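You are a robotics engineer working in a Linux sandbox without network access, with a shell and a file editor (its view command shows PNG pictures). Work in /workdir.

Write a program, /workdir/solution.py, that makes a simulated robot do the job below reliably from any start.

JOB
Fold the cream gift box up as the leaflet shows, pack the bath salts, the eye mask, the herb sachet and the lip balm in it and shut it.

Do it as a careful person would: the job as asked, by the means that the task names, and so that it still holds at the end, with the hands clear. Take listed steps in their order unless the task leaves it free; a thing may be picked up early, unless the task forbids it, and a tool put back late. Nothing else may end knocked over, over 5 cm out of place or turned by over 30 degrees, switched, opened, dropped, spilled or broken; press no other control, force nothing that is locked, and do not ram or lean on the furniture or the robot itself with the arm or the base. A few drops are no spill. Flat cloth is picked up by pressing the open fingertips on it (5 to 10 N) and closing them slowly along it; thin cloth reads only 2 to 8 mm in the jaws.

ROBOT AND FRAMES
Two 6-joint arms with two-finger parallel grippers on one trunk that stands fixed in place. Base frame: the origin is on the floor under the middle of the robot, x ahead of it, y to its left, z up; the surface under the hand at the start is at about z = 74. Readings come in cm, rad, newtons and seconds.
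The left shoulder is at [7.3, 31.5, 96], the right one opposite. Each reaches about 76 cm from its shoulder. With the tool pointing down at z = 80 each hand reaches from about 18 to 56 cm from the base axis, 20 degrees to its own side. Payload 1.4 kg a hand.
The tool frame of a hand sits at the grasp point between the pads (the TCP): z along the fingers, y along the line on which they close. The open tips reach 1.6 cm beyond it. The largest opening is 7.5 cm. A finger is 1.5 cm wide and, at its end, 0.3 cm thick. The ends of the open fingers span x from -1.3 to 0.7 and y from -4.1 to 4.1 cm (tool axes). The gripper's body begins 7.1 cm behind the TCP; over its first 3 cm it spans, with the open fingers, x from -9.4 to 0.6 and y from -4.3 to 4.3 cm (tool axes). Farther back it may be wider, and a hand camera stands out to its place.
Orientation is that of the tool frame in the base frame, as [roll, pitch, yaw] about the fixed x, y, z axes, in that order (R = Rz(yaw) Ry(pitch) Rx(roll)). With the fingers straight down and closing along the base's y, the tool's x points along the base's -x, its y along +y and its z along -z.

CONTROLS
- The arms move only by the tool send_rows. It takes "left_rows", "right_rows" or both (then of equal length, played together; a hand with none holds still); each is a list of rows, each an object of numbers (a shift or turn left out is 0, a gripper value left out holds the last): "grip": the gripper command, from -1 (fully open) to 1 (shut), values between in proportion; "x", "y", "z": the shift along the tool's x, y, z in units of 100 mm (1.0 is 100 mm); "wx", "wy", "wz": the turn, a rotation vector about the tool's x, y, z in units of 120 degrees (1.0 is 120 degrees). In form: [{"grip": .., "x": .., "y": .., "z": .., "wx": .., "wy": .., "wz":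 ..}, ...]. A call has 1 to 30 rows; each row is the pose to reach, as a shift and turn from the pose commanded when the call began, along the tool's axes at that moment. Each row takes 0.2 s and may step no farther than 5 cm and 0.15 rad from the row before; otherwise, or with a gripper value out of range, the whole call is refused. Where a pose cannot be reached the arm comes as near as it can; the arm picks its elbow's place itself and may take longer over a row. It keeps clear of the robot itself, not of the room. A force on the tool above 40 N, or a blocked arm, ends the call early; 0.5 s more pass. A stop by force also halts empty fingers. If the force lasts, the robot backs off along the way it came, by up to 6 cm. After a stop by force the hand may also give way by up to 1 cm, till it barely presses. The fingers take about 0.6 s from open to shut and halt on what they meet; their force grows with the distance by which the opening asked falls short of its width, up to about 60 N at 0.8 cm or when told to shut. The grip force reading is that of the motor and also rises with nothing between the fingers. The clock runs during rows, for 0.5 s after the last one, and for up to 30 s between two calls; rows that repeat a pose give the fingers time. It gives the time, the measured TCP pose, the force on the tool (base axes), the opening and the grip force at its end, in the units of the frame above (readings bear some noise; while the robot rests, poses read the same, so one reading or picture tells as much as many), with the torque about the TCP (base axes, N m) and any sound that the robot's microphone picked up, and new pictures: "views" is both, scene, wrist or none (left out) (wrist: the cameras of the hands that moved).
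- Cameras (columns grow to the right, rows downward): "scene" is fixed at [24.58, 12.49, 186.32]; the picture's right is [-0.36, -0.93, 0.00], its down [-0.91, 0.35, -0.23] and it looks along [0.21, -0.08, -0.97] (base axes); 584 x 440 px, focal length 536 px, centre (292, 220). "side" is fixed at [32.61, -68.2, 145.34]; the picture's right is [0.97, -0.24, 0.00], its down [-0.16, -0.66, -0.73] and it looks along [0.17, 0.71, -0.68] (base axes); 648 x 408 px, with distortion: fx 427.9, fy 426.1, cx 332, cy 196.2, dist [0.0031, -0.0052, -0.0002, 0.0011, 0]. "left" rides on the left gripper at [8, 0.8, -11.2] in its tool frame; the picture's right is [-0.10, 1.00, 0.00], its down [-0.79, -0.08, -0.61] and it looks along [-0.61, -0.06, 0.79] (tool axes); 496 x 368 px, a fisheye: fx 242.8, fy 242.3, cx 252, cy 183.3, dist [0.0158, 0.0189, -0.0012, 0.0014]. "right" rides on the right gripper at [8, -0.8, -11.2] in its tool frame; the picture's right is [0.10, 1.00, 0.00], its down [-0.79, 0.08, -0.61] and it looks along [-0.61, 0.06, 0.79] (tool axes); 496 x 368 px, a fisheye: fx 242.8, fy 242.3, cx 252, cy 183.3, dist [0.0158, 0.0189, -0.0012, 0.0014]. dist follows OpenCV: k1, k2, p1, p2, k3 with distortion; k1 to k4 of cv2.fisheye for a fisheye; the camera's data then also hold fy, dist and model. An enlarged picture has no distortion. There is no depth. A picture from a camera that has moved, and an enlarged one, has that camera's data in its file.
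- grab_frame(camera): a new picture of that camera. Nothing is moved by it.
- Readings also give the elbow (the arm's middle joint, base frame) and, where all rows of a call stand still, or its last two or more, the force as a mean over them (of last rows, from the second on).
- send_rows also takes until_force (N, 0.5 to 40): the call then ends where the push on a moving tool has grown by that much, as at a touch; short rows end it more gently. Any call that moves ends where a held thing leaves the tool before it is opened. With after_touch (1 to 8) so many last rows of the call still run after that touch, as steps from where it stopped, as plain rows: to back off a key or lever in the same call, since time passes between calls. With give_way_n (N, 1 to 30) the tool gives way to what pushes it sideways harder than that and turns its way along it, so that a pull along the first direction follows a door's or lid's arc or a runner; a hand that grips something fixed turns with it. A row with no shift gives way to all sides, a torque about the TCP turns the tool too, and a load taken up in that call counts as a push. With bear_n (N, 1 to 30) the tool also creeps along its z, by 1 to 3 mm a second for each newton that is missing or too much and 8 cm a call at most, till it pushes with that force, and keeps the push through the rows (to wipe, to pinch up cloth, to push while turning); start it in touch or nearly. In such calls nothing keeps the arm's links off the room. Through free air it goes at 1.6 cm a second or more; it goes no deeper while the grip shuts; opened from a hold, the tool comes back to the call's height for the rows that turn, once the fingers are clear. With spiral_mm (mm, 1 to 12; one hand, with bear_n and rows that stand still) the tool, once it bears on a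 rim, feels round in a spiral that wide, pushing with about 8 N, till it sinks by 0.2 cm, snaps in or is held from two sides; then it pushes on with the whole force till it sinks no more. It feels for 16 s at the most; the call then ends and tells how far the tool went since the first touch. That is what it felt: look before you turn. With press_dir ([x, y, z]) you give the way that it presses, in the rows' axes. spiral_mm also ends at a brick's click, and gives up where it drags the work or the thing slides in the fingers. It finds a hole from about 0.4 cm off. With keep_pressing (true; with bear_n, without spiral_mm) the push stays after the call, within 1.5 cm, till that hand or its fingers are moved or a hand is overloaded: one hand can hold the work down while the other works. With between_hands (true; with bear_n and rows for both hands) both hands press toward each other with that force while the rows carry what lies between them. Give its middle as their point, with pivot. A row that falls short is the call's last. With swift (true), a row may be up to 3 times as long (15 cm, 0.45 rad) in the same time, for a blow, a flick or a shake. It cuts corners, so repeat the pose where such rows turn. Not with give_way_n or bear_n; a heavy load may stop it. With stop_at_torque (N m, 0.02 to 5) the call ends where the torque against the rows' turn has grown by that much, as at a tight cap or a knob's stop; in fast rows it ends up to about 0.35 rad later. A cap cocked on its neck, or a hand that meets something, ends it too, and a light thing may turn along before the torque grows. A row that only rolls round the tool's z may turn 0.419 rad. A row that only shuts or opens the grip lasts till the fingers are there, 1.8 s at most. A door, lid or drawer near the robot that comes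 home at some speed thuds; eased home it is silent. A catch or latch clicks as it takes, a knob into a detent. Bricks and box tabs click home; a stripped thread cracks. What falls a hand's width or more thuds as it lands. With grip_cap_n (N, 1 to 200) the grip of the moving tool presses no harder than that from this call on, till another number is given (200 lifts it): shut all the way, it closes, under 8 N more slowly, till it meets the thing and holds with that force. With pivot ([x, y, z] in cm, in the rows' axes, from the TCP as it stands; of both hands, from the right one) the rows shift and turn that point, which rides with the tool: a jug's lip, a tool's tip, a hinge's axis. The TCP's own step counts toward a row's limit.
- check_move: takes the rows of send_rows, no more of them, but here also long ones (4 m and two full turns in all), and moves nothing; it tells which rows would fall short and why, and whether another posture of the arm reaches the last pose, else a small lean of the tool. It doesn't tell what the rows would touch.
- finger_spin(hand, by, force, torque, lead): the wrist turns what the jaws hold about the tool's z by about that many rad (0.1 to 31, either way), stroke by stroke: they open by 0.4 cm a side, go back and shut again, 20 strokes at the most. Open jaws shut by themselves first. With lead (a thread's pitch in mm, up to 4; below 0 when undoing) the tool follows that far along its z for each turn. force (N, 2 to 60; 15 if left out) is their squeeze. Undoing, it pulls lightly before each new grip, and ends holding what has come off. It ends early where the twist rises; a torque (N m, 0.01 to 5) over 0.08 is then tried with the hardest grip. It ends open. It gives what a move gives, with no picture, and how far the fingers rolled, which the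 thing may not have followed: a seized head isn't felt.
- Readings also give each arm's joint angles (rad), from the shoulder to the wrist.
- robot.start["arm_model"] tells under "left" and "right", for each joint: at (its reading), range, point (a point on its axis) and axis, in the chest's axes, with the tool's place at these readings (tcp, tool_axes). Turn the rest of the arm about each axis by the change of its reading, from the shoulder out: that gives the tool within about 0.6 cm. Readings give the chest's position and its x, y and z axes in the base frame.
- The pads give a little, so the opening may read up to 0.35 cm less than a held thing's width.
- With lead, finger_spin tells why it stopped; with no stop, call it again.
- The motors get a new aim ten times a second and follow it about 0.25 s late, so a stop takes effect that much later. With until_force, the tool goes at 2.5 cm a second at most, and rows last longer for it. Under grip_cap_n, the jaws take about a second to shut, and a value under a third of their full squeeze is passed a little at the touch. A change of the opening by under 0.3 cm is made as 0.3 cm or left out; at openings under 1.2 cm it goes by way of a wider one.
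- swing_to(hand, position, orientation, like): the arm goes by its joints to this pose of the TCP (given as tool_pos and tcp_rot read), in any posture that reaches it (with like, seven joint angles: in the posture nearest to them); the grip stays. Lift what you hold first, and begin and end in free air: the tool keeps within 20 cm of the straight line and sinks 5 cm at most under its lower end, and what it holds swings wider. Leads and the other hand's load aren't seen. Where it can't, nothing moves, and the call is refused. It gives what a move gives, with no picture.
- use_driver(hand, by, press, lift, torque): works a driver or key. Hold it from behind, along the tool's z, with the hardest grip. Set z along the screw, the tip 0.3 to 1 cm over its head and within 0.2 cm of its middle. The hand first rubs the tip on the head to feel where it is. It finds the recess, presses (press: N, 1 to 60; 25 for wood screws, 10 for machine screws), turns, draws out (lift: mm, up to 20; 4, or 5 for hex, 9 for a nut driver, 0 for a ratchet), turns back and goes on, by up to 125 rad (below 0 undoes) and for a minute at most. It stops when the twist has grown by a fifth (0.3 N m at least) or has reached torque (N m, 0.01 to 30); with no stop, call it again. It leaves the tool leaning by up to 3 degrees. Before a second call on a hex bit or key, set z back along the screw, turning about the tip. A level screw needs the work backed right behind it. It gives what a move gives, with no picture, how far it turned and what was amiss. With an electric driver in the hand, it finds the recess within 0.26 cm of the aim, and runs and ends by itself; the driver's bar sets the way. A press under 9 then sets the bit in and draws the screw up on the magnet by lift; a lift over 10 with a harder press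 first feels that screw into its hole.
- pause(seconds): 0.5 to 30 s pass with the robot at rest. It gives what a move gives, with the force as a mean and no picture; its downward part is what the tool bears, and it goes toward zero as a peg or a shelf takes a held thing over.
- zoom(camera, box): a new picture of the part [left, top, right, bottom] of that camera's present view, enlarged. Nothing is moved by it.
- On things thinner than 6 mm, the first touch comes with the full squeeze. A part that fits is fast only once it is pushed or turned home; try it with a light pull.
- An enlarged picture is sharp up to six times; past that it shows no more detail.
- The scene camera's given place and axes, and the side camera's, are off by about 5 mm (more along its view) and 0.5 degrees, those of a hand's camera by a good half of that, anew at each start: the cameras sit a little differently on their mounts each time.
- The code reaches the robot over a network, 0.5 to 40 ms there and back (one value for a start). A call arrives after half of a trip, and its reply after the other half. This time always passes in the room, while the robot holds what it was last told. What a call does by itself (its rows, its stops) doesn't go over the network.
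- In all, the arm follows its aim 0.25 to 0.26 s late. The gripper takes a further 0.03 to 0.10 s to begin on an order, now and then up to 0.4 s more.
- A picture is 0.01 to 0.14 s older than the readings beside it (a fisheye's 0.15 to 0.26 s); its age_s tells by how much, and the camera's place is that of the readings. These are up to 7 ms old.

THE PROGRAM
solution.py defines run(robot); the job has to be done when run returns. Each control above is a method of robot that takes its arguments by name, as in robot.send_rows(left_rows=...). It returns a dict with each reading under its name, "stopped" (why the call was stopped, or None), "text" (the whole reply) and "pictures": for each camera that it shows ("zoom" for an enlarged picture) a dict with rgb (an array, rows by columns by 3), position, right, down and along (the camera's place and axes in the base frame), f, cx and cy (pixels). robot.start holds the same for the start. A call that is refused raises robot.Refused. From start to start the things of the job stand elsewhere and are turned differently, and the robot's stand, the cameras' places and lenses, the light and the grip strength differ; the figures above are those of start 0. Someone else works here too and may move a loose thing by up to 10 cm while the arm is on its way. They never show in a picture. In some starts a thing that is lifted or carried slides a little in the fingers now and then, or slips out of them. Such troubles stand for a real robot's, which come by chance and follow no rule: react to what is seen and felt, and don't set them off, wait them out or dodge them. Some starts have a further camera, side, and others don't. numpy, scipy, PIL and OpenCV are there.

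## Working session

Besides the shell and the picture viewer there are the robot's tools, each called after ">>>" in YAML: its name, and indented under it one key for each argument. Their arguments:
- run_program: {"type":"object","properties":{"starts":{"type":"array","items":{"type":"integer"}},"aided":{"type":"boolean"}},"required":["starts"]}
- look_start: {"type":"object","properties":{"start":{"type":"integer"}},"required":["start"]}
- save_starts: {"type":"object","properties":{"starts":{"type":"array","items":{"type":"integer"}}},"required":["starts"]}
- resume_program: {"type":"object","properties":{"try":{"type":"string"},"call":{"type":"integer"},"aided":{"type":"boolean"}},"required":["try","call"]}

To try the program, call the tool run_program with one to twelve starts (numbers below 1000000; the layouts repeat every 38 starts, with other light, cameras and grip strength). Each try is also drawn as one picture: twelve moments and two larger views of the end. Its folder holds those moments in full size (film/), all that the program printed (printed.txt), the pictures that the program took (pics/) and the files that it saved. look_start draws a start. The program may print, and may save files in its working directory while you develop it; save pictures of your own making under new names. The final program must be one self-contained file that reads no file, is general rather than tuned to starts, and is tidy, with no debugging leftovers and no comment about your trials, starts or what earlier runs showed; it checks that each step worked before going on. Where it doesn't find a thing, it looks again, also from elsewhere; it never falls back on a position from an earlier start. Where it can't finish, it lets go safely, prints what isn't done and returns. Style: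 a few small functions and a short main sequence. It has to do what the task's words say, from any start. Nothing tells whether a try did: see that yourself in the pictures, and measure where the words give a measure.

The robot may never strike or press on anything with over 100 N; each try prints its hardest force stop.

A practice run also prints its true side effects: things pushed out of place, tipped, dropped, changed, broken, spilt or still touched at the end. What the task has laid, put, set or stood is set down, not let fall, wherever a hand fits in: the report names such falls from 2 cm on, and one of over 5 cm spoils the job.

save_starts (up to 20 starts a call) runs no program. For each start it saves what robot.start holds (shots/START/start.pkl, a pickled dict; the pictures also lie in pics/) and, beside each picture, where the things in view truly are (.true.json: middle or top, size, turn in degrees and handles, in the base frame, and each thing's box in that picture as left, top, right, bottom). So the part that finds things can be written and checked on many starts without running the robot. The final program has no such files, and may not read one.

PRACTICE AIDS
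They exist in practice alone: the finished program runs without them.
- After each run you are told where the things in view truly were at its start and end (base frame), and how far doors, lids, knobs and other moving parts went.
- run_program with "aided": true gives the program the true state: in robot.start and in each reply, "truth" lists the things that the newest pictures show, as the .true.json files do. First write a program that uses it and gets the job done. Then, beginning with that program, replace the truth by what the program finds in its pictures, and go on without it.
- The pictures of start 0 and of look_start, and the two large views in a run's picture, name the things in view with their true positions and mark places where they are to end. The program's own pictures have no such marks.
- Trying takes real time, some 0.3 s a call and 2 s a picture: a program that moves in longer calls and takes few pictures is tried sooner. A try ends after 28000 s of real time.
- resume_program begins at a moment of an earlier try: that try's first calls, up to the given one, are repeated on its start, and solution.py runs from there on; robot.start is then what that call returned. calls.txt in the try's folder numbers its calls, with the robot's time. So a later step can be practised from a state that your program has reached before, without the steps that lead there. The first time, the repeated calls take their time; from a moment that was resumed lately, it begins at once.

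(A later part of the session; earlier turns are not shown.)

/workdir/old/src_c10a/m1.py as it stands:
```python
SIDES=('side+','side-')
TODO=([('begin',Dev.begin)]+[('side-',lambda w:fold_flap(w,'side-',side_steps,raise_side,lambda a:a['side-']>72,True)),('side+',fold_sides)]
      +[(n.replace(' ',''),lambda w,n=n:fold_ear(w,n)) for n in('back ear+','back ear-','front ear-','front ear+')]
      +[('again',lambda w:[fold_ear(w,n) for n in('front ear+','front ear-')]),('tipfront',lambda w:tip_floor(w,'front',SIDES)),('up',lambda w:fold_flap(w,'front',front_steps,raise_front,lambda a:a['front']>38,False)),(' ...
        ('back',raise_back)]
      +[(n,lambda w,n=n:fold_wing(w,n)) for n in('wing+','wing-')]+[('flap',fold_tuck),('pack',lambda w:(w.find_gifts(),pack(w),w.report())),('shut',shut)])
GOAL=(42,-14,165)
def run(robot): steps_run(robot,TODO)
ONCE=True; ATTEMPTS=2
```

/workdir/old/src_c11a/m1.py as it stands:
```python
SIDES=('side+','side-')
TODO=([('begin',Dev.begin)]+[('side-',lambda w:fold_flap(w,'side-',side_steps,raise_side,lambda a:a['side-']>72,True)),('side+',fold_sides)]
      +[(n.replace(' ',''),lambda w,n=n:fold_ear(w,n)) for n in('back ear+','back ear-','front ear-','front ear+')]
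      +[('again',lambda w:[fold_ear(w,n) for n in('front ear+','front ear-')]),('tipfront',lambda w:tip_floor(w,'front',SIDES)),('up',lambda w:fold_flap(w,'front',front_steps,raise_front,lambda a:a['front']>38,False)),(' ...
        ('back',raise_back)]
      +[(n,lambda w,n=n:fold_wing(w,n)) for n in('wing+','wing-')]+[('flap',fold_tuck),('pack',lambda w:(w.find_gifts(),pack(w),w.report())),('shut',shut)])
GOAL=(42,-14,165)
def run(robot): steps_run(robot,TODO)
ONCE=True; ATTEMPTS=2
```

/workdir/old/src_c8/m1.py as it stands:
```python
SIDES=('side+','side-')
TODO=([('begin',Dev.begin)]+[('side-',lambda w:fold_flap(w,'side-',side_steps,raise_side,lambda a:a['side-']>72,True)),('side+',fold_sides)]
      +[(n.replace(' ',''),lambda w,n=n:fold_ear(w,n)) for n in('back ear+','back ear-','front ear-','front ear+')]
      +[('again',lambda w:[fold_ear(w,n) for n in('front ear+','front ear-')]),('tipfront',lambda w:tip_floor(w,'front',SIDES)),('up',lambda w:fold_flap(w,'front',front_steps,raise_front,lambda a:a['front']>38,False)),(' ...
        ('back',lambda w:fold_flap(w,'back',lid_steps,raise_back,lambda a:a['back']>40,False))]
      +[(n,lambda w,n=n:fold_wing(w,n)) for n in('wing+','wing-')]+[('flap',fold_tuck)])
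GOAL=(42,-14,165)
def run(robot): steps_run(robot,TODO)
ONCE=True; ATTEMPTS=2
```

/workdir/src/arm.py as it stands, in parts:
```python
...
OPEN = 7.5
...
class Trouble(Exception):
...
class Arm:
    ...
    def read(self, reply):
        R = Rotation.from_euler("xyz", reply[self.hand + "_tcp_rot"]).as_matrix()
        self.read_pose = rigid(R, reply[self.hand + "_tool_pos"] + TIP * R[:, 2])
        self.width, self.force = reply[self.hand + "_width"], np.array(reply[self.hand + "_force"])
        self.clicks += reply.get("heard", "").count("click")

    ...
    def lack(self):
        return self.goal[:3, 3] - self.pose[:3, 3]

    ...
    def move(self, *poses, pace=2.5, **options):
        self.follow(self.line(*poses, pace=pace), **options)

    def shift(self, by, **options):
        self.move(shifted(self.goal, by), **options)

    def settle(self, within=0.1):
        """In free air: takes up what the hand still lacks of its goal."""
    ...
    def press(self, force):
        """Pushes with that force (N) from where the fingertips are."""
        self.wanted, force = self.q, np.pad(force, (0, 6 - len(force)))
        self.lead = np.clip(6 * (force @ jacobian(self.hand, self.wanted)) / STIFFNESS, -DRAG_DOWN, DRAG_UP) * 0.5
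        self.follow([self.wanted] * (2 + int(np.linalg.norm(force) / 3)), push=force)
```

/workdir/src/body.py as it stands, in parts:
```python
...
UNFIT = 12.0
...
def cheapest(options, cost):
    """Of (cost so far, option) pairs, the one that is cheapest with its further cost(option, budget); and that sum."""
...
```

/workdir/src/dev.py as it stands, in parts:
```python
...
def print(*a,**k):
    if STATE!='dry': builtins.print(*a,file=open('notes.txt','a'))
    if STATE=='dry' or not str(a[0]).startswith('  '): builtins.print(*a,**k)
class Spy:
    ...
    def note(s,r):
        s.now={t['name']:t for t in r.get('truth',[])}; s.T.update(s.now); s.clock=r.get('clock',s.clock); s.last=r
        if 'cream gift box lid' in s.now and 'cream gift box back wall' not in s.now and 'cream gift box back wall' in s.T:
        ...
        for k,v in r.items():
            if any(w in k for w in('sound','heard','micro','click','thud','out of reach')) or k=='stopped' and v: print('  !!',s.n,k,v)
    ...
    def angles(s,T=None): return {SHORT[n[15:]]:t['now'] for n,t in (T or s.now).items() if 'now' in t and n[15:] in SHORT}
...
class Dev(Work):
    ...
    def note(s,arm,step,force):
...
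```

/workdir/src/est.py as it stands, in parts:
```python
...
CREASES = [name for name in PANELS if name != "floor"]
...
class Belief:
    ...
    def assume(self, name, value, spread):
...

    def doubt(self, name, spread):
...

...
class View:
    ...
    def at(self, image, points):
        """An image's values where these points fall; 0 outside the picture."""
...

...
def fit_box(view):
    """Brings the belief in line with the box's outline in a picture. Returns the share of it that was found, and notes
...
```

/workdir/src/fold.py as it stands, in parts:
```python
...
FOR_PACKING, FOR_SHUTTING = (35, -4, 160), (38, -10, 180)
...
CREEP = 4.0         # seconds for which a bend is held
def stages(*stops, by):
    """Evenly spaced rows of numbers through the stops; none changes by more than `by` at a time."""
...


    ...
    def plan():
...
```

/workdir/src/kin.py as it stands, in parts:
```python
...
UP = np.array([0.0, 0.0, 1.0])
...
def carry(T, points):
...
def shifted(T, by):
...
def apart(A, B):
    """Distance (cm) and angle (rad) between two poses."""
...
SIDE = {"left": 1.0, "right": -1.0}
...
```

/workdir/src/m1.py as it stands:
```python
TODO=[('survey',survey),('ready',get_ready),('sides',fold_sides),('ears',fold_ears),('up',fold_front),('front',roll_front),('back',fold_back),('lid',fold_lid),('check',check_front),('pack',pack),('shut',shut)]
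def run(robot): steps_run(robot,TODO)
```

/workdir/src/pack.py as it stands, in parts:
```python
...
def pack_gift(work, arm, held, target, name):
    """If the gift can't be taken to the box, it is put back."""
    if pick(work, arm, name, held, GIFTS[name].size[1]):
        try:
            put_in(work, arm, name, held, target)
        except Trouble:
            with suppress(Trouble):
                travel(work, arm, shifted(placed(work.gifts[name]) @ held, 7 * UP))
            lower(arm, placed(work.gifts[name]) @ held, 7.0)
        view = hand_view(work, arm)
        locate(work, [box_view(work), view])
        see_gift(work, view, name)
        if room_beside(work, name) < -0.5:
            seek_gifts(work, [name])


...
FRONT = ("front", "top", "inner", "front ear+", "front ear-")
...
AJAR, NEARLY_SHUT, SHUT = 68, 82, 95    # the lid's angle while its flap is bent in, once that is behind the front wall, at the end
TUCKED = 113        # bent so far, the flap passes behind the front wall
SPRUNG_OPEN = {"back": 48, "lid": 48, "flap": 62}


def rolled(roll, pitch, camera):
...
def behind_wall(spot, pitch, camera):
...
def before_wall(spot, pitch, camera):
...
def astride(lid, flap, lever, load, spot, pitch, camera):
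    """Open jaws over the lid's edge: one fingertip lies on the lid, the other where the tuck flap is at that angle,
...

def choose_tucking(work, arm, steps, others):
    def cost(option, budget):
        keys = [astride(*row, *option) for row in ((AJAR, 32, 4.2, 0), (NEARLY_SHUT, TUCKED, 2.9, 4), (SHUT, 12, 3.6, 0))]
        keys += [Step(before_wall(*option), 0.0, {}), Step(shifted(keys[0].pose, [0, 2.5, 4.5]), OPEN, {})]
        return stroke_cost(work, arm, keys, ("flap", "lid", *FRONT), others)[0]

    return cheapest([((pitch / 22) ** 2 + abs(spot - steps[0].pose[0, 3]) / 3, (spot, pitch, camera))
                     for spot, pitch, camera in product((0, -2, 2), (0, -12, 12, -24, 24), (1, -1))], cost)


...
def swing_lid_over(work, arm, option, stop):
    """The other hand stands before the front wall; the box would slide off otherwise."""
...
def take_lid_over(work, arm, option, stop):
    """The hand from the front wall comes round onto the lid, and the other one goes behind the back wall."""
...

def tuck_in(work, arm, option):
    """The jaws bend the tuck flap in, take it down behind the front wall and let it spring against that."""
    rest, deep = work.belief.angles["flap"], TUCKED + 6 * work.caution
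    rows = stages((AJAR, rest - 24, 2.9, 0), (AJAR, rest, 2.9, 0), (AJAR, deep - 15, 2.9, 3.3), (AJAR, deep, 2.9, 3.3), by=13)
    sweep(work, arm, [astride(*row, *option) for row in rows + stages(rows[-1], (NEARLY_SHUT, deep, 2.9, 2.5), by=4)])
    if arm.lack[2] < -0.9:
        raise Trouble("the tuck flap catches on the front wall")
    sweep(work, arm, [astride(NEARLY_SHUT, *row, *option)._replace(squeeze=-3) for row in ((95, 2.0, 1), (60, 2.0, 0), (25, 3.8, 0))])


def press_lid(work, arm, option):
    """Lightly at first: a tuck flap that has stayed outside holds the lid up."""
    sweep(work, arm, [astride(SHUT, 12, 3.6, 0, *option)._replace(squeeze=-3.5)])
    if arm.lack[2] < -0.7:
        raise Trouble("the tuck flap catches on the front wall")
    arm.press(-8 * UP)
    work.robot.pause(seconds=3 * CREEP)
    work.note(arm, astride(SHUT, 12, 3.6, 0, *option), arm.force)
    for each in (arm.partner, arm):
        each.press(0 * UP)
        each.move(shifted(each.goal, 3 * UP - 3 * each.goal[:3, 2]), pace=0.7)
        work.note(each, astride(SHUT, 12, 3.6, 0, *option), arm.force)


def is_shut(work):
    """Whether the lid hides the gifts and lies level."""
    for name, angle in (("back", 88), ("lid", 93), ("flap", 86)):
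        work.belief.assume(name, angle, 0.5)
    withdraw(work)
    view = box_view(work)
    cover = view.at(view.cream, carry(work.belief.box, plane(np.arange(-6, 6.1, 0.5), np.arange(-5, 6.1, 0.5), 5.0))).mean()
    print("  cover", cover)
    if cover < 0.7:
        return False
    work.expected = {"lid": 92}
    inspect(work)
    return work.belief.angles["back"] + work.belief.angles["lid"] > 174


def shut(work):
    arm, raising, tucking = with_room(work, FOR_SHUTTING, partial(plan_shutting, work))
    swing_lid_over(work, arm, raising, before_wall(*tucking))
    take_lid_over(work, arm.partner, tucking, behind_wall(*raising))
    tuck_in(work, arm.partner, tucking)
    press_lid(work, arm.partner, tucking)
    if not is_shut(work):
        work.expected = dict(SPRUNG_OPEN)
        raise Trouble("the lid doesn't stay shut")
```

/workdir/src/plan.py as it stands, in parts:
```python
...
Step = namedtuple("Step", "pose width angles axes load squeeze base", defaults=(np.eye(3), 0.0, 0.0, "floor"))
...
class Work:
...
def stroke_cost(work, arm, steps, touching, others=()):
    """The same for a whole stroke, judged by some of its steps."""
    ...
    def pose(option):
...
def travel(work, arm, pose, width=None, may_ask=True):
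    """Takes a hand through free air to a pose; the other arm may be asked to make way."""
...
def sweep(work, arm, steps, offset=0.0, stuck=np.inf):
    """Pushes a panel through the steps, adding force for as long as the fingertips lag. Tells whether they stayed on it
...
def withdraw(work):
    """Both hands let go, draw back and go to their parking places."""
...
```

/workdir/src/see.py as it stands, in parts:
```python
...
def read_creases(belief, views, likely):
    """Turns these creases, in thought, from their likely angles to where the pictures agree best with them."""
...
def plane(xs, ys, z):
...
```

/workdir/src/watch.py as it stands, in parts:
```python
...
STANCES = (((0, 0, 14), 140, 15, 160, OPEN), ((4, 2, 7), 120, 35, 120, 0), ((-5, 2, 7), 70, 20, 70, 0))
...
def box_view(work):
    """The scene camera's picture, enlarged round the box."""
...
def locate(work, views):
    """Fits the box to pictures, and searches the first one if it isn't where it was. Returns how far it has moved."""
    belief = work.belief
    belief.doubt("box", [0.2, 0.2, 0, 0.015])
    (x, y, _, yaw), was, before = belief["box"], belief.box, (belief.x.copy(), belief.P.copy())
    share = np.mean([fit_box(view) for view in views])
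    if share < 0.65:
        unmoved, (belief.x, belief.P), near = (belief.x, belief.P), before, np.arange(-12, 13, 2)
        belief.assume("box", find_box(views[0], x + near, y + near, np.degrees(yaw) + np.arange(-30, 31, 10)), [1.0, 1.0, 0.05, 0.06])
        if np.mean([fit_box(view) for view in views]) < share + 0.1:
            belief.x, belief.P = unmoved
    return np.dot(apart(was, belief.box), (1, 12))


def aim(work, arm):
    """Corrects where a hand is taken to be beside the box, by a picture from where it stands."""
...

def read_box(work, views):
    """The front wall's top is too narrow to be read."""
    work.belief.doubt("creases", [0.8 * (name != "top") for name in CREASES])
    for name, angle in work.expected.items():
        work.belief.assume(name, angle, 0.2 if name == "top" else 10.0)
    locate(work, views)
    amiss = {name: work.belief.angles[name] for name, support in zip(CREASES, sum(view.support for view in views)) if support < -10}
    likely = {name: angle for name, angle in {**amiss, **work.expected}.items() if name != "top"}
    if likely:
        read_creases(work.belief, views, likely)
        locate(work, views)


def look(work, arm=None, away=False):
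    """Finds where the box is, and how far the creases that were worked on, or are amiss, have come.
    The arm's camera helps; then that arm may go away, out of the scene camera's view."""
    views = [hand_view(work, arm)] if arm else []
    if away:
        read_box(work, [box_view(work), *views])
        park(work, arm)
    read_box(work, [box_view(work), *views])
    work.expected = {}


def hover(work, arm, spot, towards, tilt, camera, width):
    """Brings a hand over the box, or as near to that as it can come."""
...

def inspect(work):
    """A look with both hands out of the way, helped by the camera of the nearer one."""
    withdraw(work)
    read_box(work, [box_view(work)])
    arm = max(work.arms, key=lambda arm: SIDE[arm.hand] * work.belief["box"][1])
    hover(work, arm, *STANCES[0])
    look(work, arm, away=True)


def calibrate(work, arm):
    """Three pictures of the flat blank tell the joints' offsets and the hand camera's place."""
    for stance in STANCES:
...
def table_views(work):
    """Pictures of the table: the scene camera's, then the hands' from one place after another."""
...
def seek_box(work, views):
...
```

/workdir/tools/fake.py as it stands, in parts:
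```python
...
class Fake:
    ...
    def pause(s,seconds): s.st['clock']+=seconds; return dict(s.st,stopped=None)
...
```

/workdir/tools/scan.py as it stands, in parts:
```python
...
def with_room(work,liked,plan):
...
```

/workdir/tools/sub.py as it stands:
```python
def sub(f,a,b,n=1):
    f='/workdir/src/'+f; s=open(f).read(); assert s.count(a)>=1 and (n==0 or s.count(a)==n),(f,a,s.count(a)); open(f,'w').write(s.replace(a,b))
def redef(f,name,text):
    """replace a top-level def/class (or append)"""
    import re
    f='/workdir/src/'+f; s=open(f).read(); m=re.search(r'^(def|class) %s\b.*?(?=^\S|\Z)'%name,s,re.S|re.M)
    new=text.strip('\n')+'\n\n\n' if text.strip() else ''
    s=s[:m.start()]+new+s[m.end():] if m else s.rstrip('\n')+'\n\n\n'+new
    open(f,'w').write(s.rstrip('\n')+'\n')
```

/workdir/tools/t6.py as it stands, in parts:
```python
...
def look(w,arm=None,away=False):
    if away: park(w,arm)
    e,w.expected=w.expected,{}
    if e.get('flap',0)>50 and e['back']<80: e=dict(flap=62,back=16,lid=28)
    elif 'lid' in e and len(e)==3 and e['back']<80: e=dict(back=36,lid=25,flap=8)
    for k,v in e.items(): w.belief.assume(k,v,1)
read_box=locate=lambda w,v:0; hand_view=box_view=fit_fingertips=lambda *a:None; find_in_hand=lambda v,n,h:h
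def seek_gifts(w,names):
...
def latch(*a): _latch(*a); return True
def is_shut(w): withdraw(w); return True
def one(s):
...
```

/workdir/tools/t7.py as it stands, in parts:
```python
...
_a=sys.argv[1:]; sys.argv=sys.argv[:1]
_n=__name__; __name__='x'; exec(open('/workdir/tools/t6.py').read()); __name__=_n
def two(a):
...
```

```bash
cd /workdir && for s in 382 385 395 397 400 386 387 389 392 398 399 401; do echo == $s $(grep '  room' runs/102_start$s/notes.txt | awk '!/ -[0-9.]+ \[/' | sed 's/.*room \(...\).*true \(\[.*\]\).*/\1 \2/' | uniq | tr '\n' ' ');  awk '/== pack/{f=1} f' runs/102_start$s/notes.txt | grep -m2 -B1 ' 95>' | head -3| cut -c1-120; done
```

```text
== 382 bat [-2.77 -3.07 1.3 ] eye [4.02 3.75 1.2 ] her [ 4.03 -2.83 1.2 ] lip [-3.64 3.45 1.3 ]
     785 87>87 82>89 90>90 [ 0.74 -6.79  5.95] lack [-0.74  0.26  1.28] F [-0.  3. -0.]
     786 87>87 95>90 90>89 [ 0.71 -6.99  5.88] lack [-0.71  0.31 -1.58] F [0.  3.5 0. ]
== 385 bat [3.87 3.64 1.3 ] eye [-3.4 -3.11 1.2 ] her [ 3.52 -2.79 1.2 ] lip [-3.86 3.53 1.3 ]
     710 87>87 82>88 90>90 [-1.18 -6.77  6.1 ] lack [-0.82  0.24  1.13] F [-0.  3.  0.]
     711 87>87 95>90 90>89 [-3.13 -7.3   5.51] lack [ 1.13  0.62 -1.22] F [-0.   3.5 -0. ]
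--
== 395 bat [4.09 3.68 1.3 ] eye [ 4.04 -3.12 1.2 ] lip [-4.08 3.48 1.3 ] her [-3.26 -2.96 1.2 ]
     739 87>87 82>88 90>90 [-1.13 -6.94  6.19] lack [-0.87  0.41  1.03] F [-0.  3. -0.]
     740 87>87 95>90 90>89 [-1.24 -7.1   5.57] lack [-0.76  0.42 -1.28] F [0.  3.5 0. ]
== 397 bat [ 4.34 -2.86 1.3 ] eye [-3.26 -2.96 1.2 ] her [4.15 3.61 1.2 ] lip [-3.77 3.88 1.3 ]
     800 87>87 82>88 90>90 [-1.11 -6.78  6.03] lack [-0.89  0.25  1.2 ] F [-0.  3.  0.]
     801 87>87 95>90 90>89 [-1.27 -7.01  5.35] lack [-0.73  0.33 -1.05] F [ 0.   3.5 -0. ]
--
== 400 bat [ 3.88 -3.04 1.3 ] eye [3.96 3.85 1.2 ] her [-2.92 -2.75 1.2 ] lip [-3.61 3.51 1.3 ]
     732 87>87 82>88 90>90 [ 0.73 -6.94  6.05] lack [-0.73  0.41  1.18] F [ 0.  3. -0.]
     733 87>87 95>90 90>89 [ 0.73 -7.12  5.87] lack [-0.73  0.44 -1.57] F [0.  3.5 0. ]
--
== 386 bat [ 3.93 -2.9 1.3 ] eye [4.02 3.75 1.2 ] her [-3.42 -2.64 1.2 ] lip [-3.61 3.88 1.3 ]
     726 87>87 82>87 90>91 [ 0.43 -6.78  6.45] lack [-0.43  0.25  0.78] F [0.  3.  0.2]
     727 87>88 95>95 90>85 [ 0.27 -6.97  4.45] lack [-0.27  0.29 -0.15] F [0.  3.5 0. ]
     729 87>88 95>95 90>85 [ 0.36 -6.8   4.42] lack [-0.09 -0.17  0.02] F [ 0.  -0.5  8.5]
== 387 bat [ 4.01 -3.25 1.3 ] eye [-3.64 3.45 1.2 ] lip [-4.18 -2.83 1.3 ] her [4.3 3.6 1.2]
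     814 87>87 82>88 90>90 [ 0.48 -7.05  6.32] lack [-0.48  0.52  0.91] F [-0.  3.  0.]
     815 87>88 95>95 90>85 [-0.   -6.75  4.54] lack [ 0.    0.07 -0.24] F [-0.   3.5  0. ]
     817 87>88 95>95 90>85 [ 0.01 -6.73  4.5 ] lack [-0.01 -0.02  0.04] F [-1.5  0.9 10. ]
== 389 bat [-3.7 -3.06 1.3 ] eye [4.15 3.61 1.2 ] her [ 3.95 -2.9 1.2 ] lip [-3.48 3.86 1.3 ]
     707 87>87 82>87 90>91 [ 0.52 -6.83  6.32] lack [-0.52  0.3   0.91] F [-0.   3.   0.3]
     708 87>88 95>95 90>85 [ 0.3  -6.96  4.48] lack [-0.3   0.28 -0.18] F [ 0.   3.5 -0. ]
     710 87>88 95>95 90>85 [ 0.29 -6.87  4.44] lack [ 0.01 -0.1   0.04] F [-0.1  0.   9.8]
== 392 bat [ 3.76 -2.96 1.3 ] eye [4.1 3.82 1.2 ] her [-3.26 -3.1 1.2 ] lip [-3.71 3.66 1.3 ]
     702 87>87 82>88 90>90 [-0.92 -6.86  6.  ] lack [-1.08  0.33  1.23] F [-0.  3. -0.]
     703 87>88 95>95 90>85 [-1.19 -6.85  4.06] lack [-0.81  0.16  0.24] F [0.  3.5 0. ]
     705 87>88 95>95 90>85 [-1.31 -6.77  4.06] lack [ 0.12 -0.07 -0.01] F [-2.3  0.9 10.5]
== 398 bat [ 4.1 -2.91 1.3 ] eye [3.81 3.83 1.2 ] her [-3.48 3.59 1.2 ] lip [-4.19 -2.4 1.3 ]
     697 87>87 82>85 90>92 [ 2.32 -6.79  6.48] lack [-0.32  0.26  0.75] F [0.  3.  0.4]
     698 87>88 95>95 90>85 [ 2.15 -7.1   4.08] lack [-0.15  0.42  0.22] F [-0.   3.5  0. ]
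     700 87>88 95>95 90>85 [ 2.17 -7.08  3.94] lack [-0.02 -0.02  0.14] F [-1.2  0.9  8.6]
== 399 bat [-3.46 -3.03 1.3 ] eye [4.08 3.69 1.2 ] her [ 3.93 -2.97 1.2 ] lip [-3.79 3.74 1.3 ]
     696 87>87 82>87 90>91 [ 0.72 -6.42  6.46] lack [-0.72 -0.11  0.77] F [-0.   3.   0.7]
     697 87>88 95>95 90>85 [ 0.66 -6.54  4.25] lack [-0.66 -0.15  0.05] F [0.  3.5 0. ]
     699 87>88 95>95 90>85 [ 0.61 -6.45  4.31] lack [ 0.05 -0.08 -0.06] F [ 2.4 -1.  10.6]
== 401 bat [-3.34 -2.81 1.3 ] eye [-3.86 3.57 1.2 ] her [ 3.84 -3.06 1.2 ] lip [3.77 3.46 1.3 ]
     756 87>87 82>87 90>91 [ 0.45 -6.24  6.25] lack [-0.45 -0.29  0.98] F [-0.   3.   0.5]
     757 87>88 95>95 90>85 [ 0.39 -6.55  4.21] lack [-0.39 -0.13  0.09] F [0.  3.5 0. ]
     759 87>88 95>95 90>85 [ 0.39 -6.5   4.29] lack [ 0.   -0.06 -0.08] F [ 0.5 -0.3  9.4]
```

```bash
cd /workdir && export OMP_NUM_THREADS=1 OPENBLAS_NUM_THREADS=1; python3 - <<'EOF'
exec(open('/workdir/tools/sub.py').read())
redef('pack.py','choose_tucking','''
def choose_tucking(work, arm, steps=(), others=()):
    def cost(option, budget):
        keys = [astride(*row, *option) for row in ((AJAR, 32, 4.2, 0), (NEARLY_SHUT, TUCKED, 2.9, 4), (SHUT, 12, 3.6, 0))]
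        keys += [Step(before_wall(*option), 0.0, {}), Step(shifted(keys[0].pose, [0, 2.5, 4.5]), OPEN, {})]
        return stroke_cost(work, arm, keys, ("flap", "lid", *FRONT), others)[0]

    across = steps[0].pose[0, 3] if steps else 0
    return cheapest([((pitch / 22) ** 2 + abs(spot - across) / 3, (spot, pitch, camera))
                     for spot, pitch, camera in product((0, -2, 2), (0, -12, 12, -24, 24), (1, -1))], cost)
''')
redef('pack.py','tuck_in','''
def tuck_in(work, arm, option):
    """The jaws bend the tuck flap in, take it down behind the front wall and let it spring against that.
    Tells whether it went in."""
    rest, deep = work.belief.angles["flap"], TUCKED + 6 * work.caution
    rows = stages((AJAR, rest - 24, 2.9, 0), (AJAR, rest, 2.9, 0), (AJAR, deep - 15, 2.9, 3.8), (AJAR, deep, 2.9, 4), by=13)
    sweep(work, arm, [astride(*row, *option) for row in rows + stages(rows[-1], (NEARLY_SHUT, deep, 2.9, 3.5), by=4)])
    tucked = arm.lack[2] > -1.1
    lid = NEARLY_SHUT if tucked else AJAR
    sweep(work, arm, [astride(lid, *row, *option)._replace(squeeze=-3) for row in ((95, 2.0, 1), (60, 2.0, 0), (25, 3.8, 0))])
    return tucked
''')
redef('pack.py','press_lid','''
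def press_lid(work, arm, option):
    """Presses till the lid has snapped home, and gives its crease time to settle."""
    home = astride(SHUT, 12, 3.6, 0, *option)
    for force in range(6, 27, 4):
        arm.move(work.belief.box @ home.pose, pace=0.5, push=-force * UP, hold=2)
        work.note(arm, home, arm.force)
        if arm.lack[2] > -0.45:
            break
    work.robot.pause(seconds=3 * CREEP)
    arm.press(0 * UP)
    arm.shift(4 * UP, pace=0.7)
''')
redef('pack.py','is_shut','''
def lid_slope(work):
    return work.belief.angles["back"] + work.belief.angles["lid"]


def look_at_lid(work):
    """A lid that hides the gifts is down; any other has sprung open."""
    withdraw(work)
    view = box_view(work)
    cover = view.at(view.cream, carry(work.belief.box, plane(np.arange(-6, 6.1, 0.5), np.arange(-5, 6.1, 0.5), 5.0))).mean()
    print("  cover", cover)
    if cover > 0.7:
        for name, angle in (("back", 88), ("flap", 86)):
            work.belief.assume(name, angle, 0.5)
        work.belief.doubt("box", [1.0, 1.0, 0, 0.04])
        work.expected = {"lid": 93}
    inspect(work)
''')
redef('pack.py','shut','''
def shut(work):
    if lid_slope(work) < LID_DOWN:
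        arm, raising, tucking = with_room(work, FOR_SHUTTING, partial(plan_shutting, work))
        swing_lid_over(work, arm, raising, before_wall(*tucking))
        take_lid_over(work, arm.partner, tucking, behind_wall(*raising))
        with suppress(Trouble):
            if tuck_in(work, arm.partner, tucking):
                press_lid(work, arm.partner, tucking)
        look_at_lid(work)
    if lid_slope(work) < LID_DOWN:
        raise Trouble("the tuck flap doesn't get behind the front wall")


def press_home(work):
    if lid_slope(work) < LID_HOME:
        option, cost, arm = min(((*choose_tucking(work, arm), arm) for arm in work.arms), key=lambda plan: plan[1])
        if cost > UNFIT:
            raise Trouble("no hand reaches the lid")
        travel(work, arm, work.belief.box @ astride(AJAR, 25, 3.8, 0, *option).pose, OPEN)
        aim(work, arm)
        press_lid(work, arm, option)
        look_at_lid(work)
    if lid_slope(work) < LID_HOME:
        raise Trouble("the lid doesn't go home")
''')
sub('pack.py','SPRUNG_OPEN = {"back": 48, "lid": 48, "flap": 62}\n','SPRUNG_OPEN = {"back": 48, "lid": 48, "flap": 62}\nLID_DOWN, LID_HOME = 166, 179           # the lid\'s slope with the flap inside, and once it has snapped home\n')
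sub('watch.py','''    """Fits the box to pictures, and searches the first one if it isn't where it was. Returns how far it has moved."""''','''    """Fits the box to pictures, and searches the first one if it isn't where it was.
    Returns how far it has moved; that is infinite if it isn't found."""''')
sub('watch.py','''    share = np.mean([fit_box(view) for view in views])
    if share < 0.65:
        unmoved, (belief.x, belief.P), near = (belief.x, belief.P), before, np.arange(-12, 13, 2)
''','''    shares = [fit_box(view) for view in views]
    if np.mean(shares) < 0.65:
        unmoved, (belief.x, belief.P), near = (shares, belief.x, belief.P), before, np.arange(-12, 13, 2)
''')
sub('watch.py','''        if np.mean([fit_box(view) for view in views]) < share + 0.1:
            belief.x, belief.P = unmoved
    return np.dot(apart(was, belief.box), (1, 12))
''','''        shares = [fit_box(view) for view in views]
        if np.mean(shares) < np.mean(unmoved[0]) + 0.1:
            shares, belief.x, belief.P = unmoved
    return np.dot(apart(was, belief.box), (1, 12)) if shares[0] > 0.3 else np.inf
''')
redef('watch.py','read_box','''
def read_box(work, views):
    """Tells whether the box is found. The front wall's top is too narrow to be read."""
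    work.belief.doubt("creases", [0.8 * (name != "top") for name in CREASES])
    for name, angle in work.expected.items():
        work.belief.assume(name, angle, 0.2 if name == "top" else 10.0)
    moved = locate(work, views)
    amiss = {name: work.belief.angles[name] for name, support in zip(CREASES, sum(view.support for view in views)) if support < -10}
    likely = {name: angle for name, angle in {**(amiss if moved < np.inf else {}), **work.expected}.items() if name != "top"}
    if likely:
        read_creases(work.belief, views, likely)
        moved = locate(work, views)
    return moved < np.inf
''')
sub('watch.py','''    read_box(work, [box_view(work), *views])
    work.expected = {}
''','''    if not read_box(work, [box_view(work), *views]):
        raise Trouble("the box isn't where it was")
    work.expected = {}
''')
redef('watch.py','inspect','''
def inspect(work):
    """A look with both hands out of the way, helped by the camera of the nearer one."""
    withdraw(work)
    if not read_box(work, [box_view(work)]):
        seek_box(work, table_views(work))
    arm = max(work.arms, key=lambda arm: SIDE[arm.hand] * work.belief["box"][1])
    with suppress(Trouble):
        hover(work, arm, *STANCES[0])
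        look(work, arm, away=True)
''')
sub('plan.py','''            with suppress(Trouble):
                inspect(work)
''','''            inspect(work)
''')
sub('m1.py',"('shut',shut)]","('shut',shut),('home',press_home)]")
sub('m2.py',"('shut',shut)]","('shut',shut),('home',press_home)]")
s=open('tools/t6.py').read()
s=s.replace("def is_shut(w): withdraw(w); return True","def look_at_lid(w): withdraw(w); w.belief.assume('lid',95,1); w.belief.assume('back',88,1)").replace("back=16,lid=28","back=12,lid=24")
open('tools/t6.py','w').write(s)
EOF
python3 tools/t7.py 99:71 102:395; for s in 382 387 397 401; do echo == $s; grep -B5 -A0 'Taking it up again: a move' runs/102_start$s/notes.txt | cut -c1-200; done
```

```text
START 99:71 [ 41.65  -9.44 139.08] edge 29 b=15 lid=27 flap=66
  plan 3.3 at [ 41.65  -9.44 139.08] right (-2, -12, 1) pin (-2, 24, 1) 0.4s
END 1
START 102:395 [ 41.39  -9.42 138.26] edge 29 b=14 lid=25 flap=64
  plan 3.7 at [ 41.39  -9.42 138.26] right (-2, -12, 1) pin (-2, 24, 1) 0.5s
END 1
== 382
  locate 346 [0.99, 0.98] moved 0.0 left [-0.31  0.05  0.3 ] off -0.9 -0.7 -0.0 
  locate 352 [0.99, 0.97] moved 0.1 right [-0.05  0.22 -0.  ] off -1.0 -0.6 -0.2 
     357 80>80 0>-0 [8.97 4.03 1.86] lack [-0.01 -0.13  0.11] F [0. 0. 0.]
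     359 80>80 42>42 [ 9.07 -0.36  9.43] lack [-0.11  0.01 -0.02] F [0. 0. 0.]
  !! 363 right hand out of reach, approached as far as the arm can row 1 (row 1: the arm would meet the other arm; short by 0.7 cm and 0.07 rad)
Taking it up again: a move was stopped: row 1 (row 1: the arm would meet the other arm; short by 0.7 cm and 0.07 rad)
== 387
  locate 346 [0.99, 0.96] moved 0.1 left [-0.27  0.1   0.24] off 0.3 0.1 -0.2 
  locate 352 [0.99, 0.97] moved 0.1 right [-0.34 -0.13  0.33] off 0.4 0.1 -0.3 
     357 80>80 0>0 [8.87 0.59 1.65] lack [ 0.07 -0.06  0.14] F [0. 0. 0.]
     359 80>81 42>42 [ 8.9  -2.36  7.2 ] lack [ 0.03 -0.37 -0.19] F [0. 0. 0.]
  !! 363 right hand out of reach, approached as far as the arm can row 1 (row 1: the arm would meet the other arm; short by 0.6 cm and 0.052 rad)
Taking it up again: a move was stopped: row 1 (row 1: the arm would meet the other arm; short by 0.6 cm and 0.052 rad)
== 397
  locate 322 [0.99, 0.96] moved 0.1 left [-0.46  0.26  0.27] off 0.1 0.1 -0.2 
  locate 328 [0.99, 0.98] moved 0.1 right [-0.2  -0.04  0.14] off 0.2 0.1 -0.3 
     334 80>79 0>-0 [8.93 0.67 1.59] lack [ 0.01 -0.13  0.2 ] F [0. 0. 0.]
     336 80>81 42>42 [ 8.98 -2.47  7.15] lack [-0.03 -0.26 -0.13] F [0. 0. 0.]
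  !! 340 right hand out of reach, approached as far as the arm can row 2 (row 2: the arm would meet the other arm; short by 0.8 cm and 0.087 rad)
Taking it up again: a move was stopped: row 2 (row 2: the arm would meet the other arm; short by 0.8 cm and 0.087 rad)
--
  locate 465 [0.98, 0.99] moved 0.3 right [ 0.43 -0.14 -0.02] off 0.1 0.1 -0.7 
     471 88>89 0>0 [-8.61 -0.09  1.71] lack [-0.1  -0.01  0.29] F [0. 0. 0.]
  !! 472 stopped stopped in row 9 (right hand): the held thing left the tool; the commanded pose is now the measured one
     475 88>89 42>3 [-8.87  3.21  6.93] lack [ 0.15 -0.02 -0.04] F [0. 0. 0.]
  !! 479 right hand out of reach, approached as far as the arm can row 5 (row 5: the arm would meet the other arm; short by 0.3 cm and 0.035 rad)
Taking it up again: a move was stopped: row 5 (row 5: the arm would meet the other arm; short by 0.3 cm and 0.035 rad)
== 401
  locate 214 [0.98, 0.87] moved 0.1 left [0.06 0.15 0.15] off 1.5 -0.1 0.2 
  locate 220 [0.95, 0.98] moved 0.1 right [ 0.14  0.02 -0.2 ] off 1.5 -0.0 0.3 
     226 80>80 -0>-0 [-8.84 12.08  1.83] lack [-0.19 -0.08  0.34] F [0. 0. 0.]
     229 87>82 155>139 [-4.44  4.22  2.56] lack [-2.45 -0.67 -0.27] F [0. 0. 0.]
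  !! 231 right hand out of reach, approached as far as the arm can row 1 (row 1: the arm can't take that pose from this posture; short by 0.0 cm and 0.052 rad)
Taking it up again: a move was stopped: row 1 (row 1: the arm can't take that pose from this posture; short by 0.0 cm and 0.052 rad)
```

```bash
cd /workdir && ls src tools && wc -l src/*.py && cat tools/mk.py && cat src/m1.py
```

```text
src:
arm.py
body.py
cam.py
dev.py
e40.py
e41.py
e42.py
e43.py
e44.py
e45.py
e50.py
e60.py
edges.py
est.py
fold.py
kin.py
m1.py
m2.py
model.py
pack.py
place.py
plan.py
see.py
watch.py

tools:
at.py
dr.py
dry.py
fake.py
g.py
j1.py
j2.py
kn.py
layouts.py
lib.py
log.py
meet.py
mk.py
mk.sh
mont.py
n.py
r1.py
rect.py
rl.sh
ro.py
scan.py
sh.py
sub.py
sv.py
t1.py
t10.py
t2.py
t3.py
t4.py
t5.py
t6.py
t7.py
t8.py
t9.py
tr.py
v1.py
v2.py
views.py
why.py
   166 src/arm.py
    67 src/body.py
    36 src/cam.py
   107 src/dev.py
    13 src/e40.py
    18 src/e41.py
    20 src/e42.py
    17 src/e43.py
    25 src/e44.py
    23 src/e45.py
     9 src/e50.py
     4 src/e60.py
     1 src/edges.py
   247 src/est.py
   433 src/fold.py
   159 src/kin.py
     2 src/m1.py
     4 src/m2.py
    58 src/model.py
   336 src/pack.py
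   125 src/place.py
   269 src/plan.py
   164 src/see.py
   169 src/watch.py
  2472 total
"""mk.py main.py [until] [run from]"""
import sys,glob,pickle,base64,py_compile,os
mods=os.environ.get('MODS','kin model cam est see arm body plan watch fold place pack').split()
a=sys.argv[1:]+[None]*4
src=''.join(open(f'/workdir/src/{m}.py').read() for m in mods)+open('/workdir/src/dev.py').read()+'\n'+open('/workdir/src/'+a[0]).read()
state=None
if a[2]:
    M=[]
    for one in a[2].split(','):
        r=one.split(':'); d=sorted(glob.glob('/workdir/runs/%03d_'%int(r[0])+('start'+r[1] if r[1:] else '*')))[0]; M.append(pickle.load(open(d+'/log.pkl','rb'))['marks'][a[3]])
        print(os.path.basename(d),'call',M[-1]['n'])
    state=base64.b64encode(pickle.dumps(M))
open('/workdir/solution.py','w').write(src+f'\nUNTIL={a[1]!r}\nFROM={a[3]!r}\nSTATE={state!r}\n'); py_compile.compile('/workdir/solution.py',doraise=True)
TODO=[('survey',survey),('ready',get_ready),('sides',fold_sides),('ears',fold_ears),('up',fold_front),('front',roll_front),('back',fold_back),('lid',fold_lid),('check',check_front),('pack',pack),('shut',shut),('home',press_home)]
def run(robot): steps_run(robot,TODO)
```

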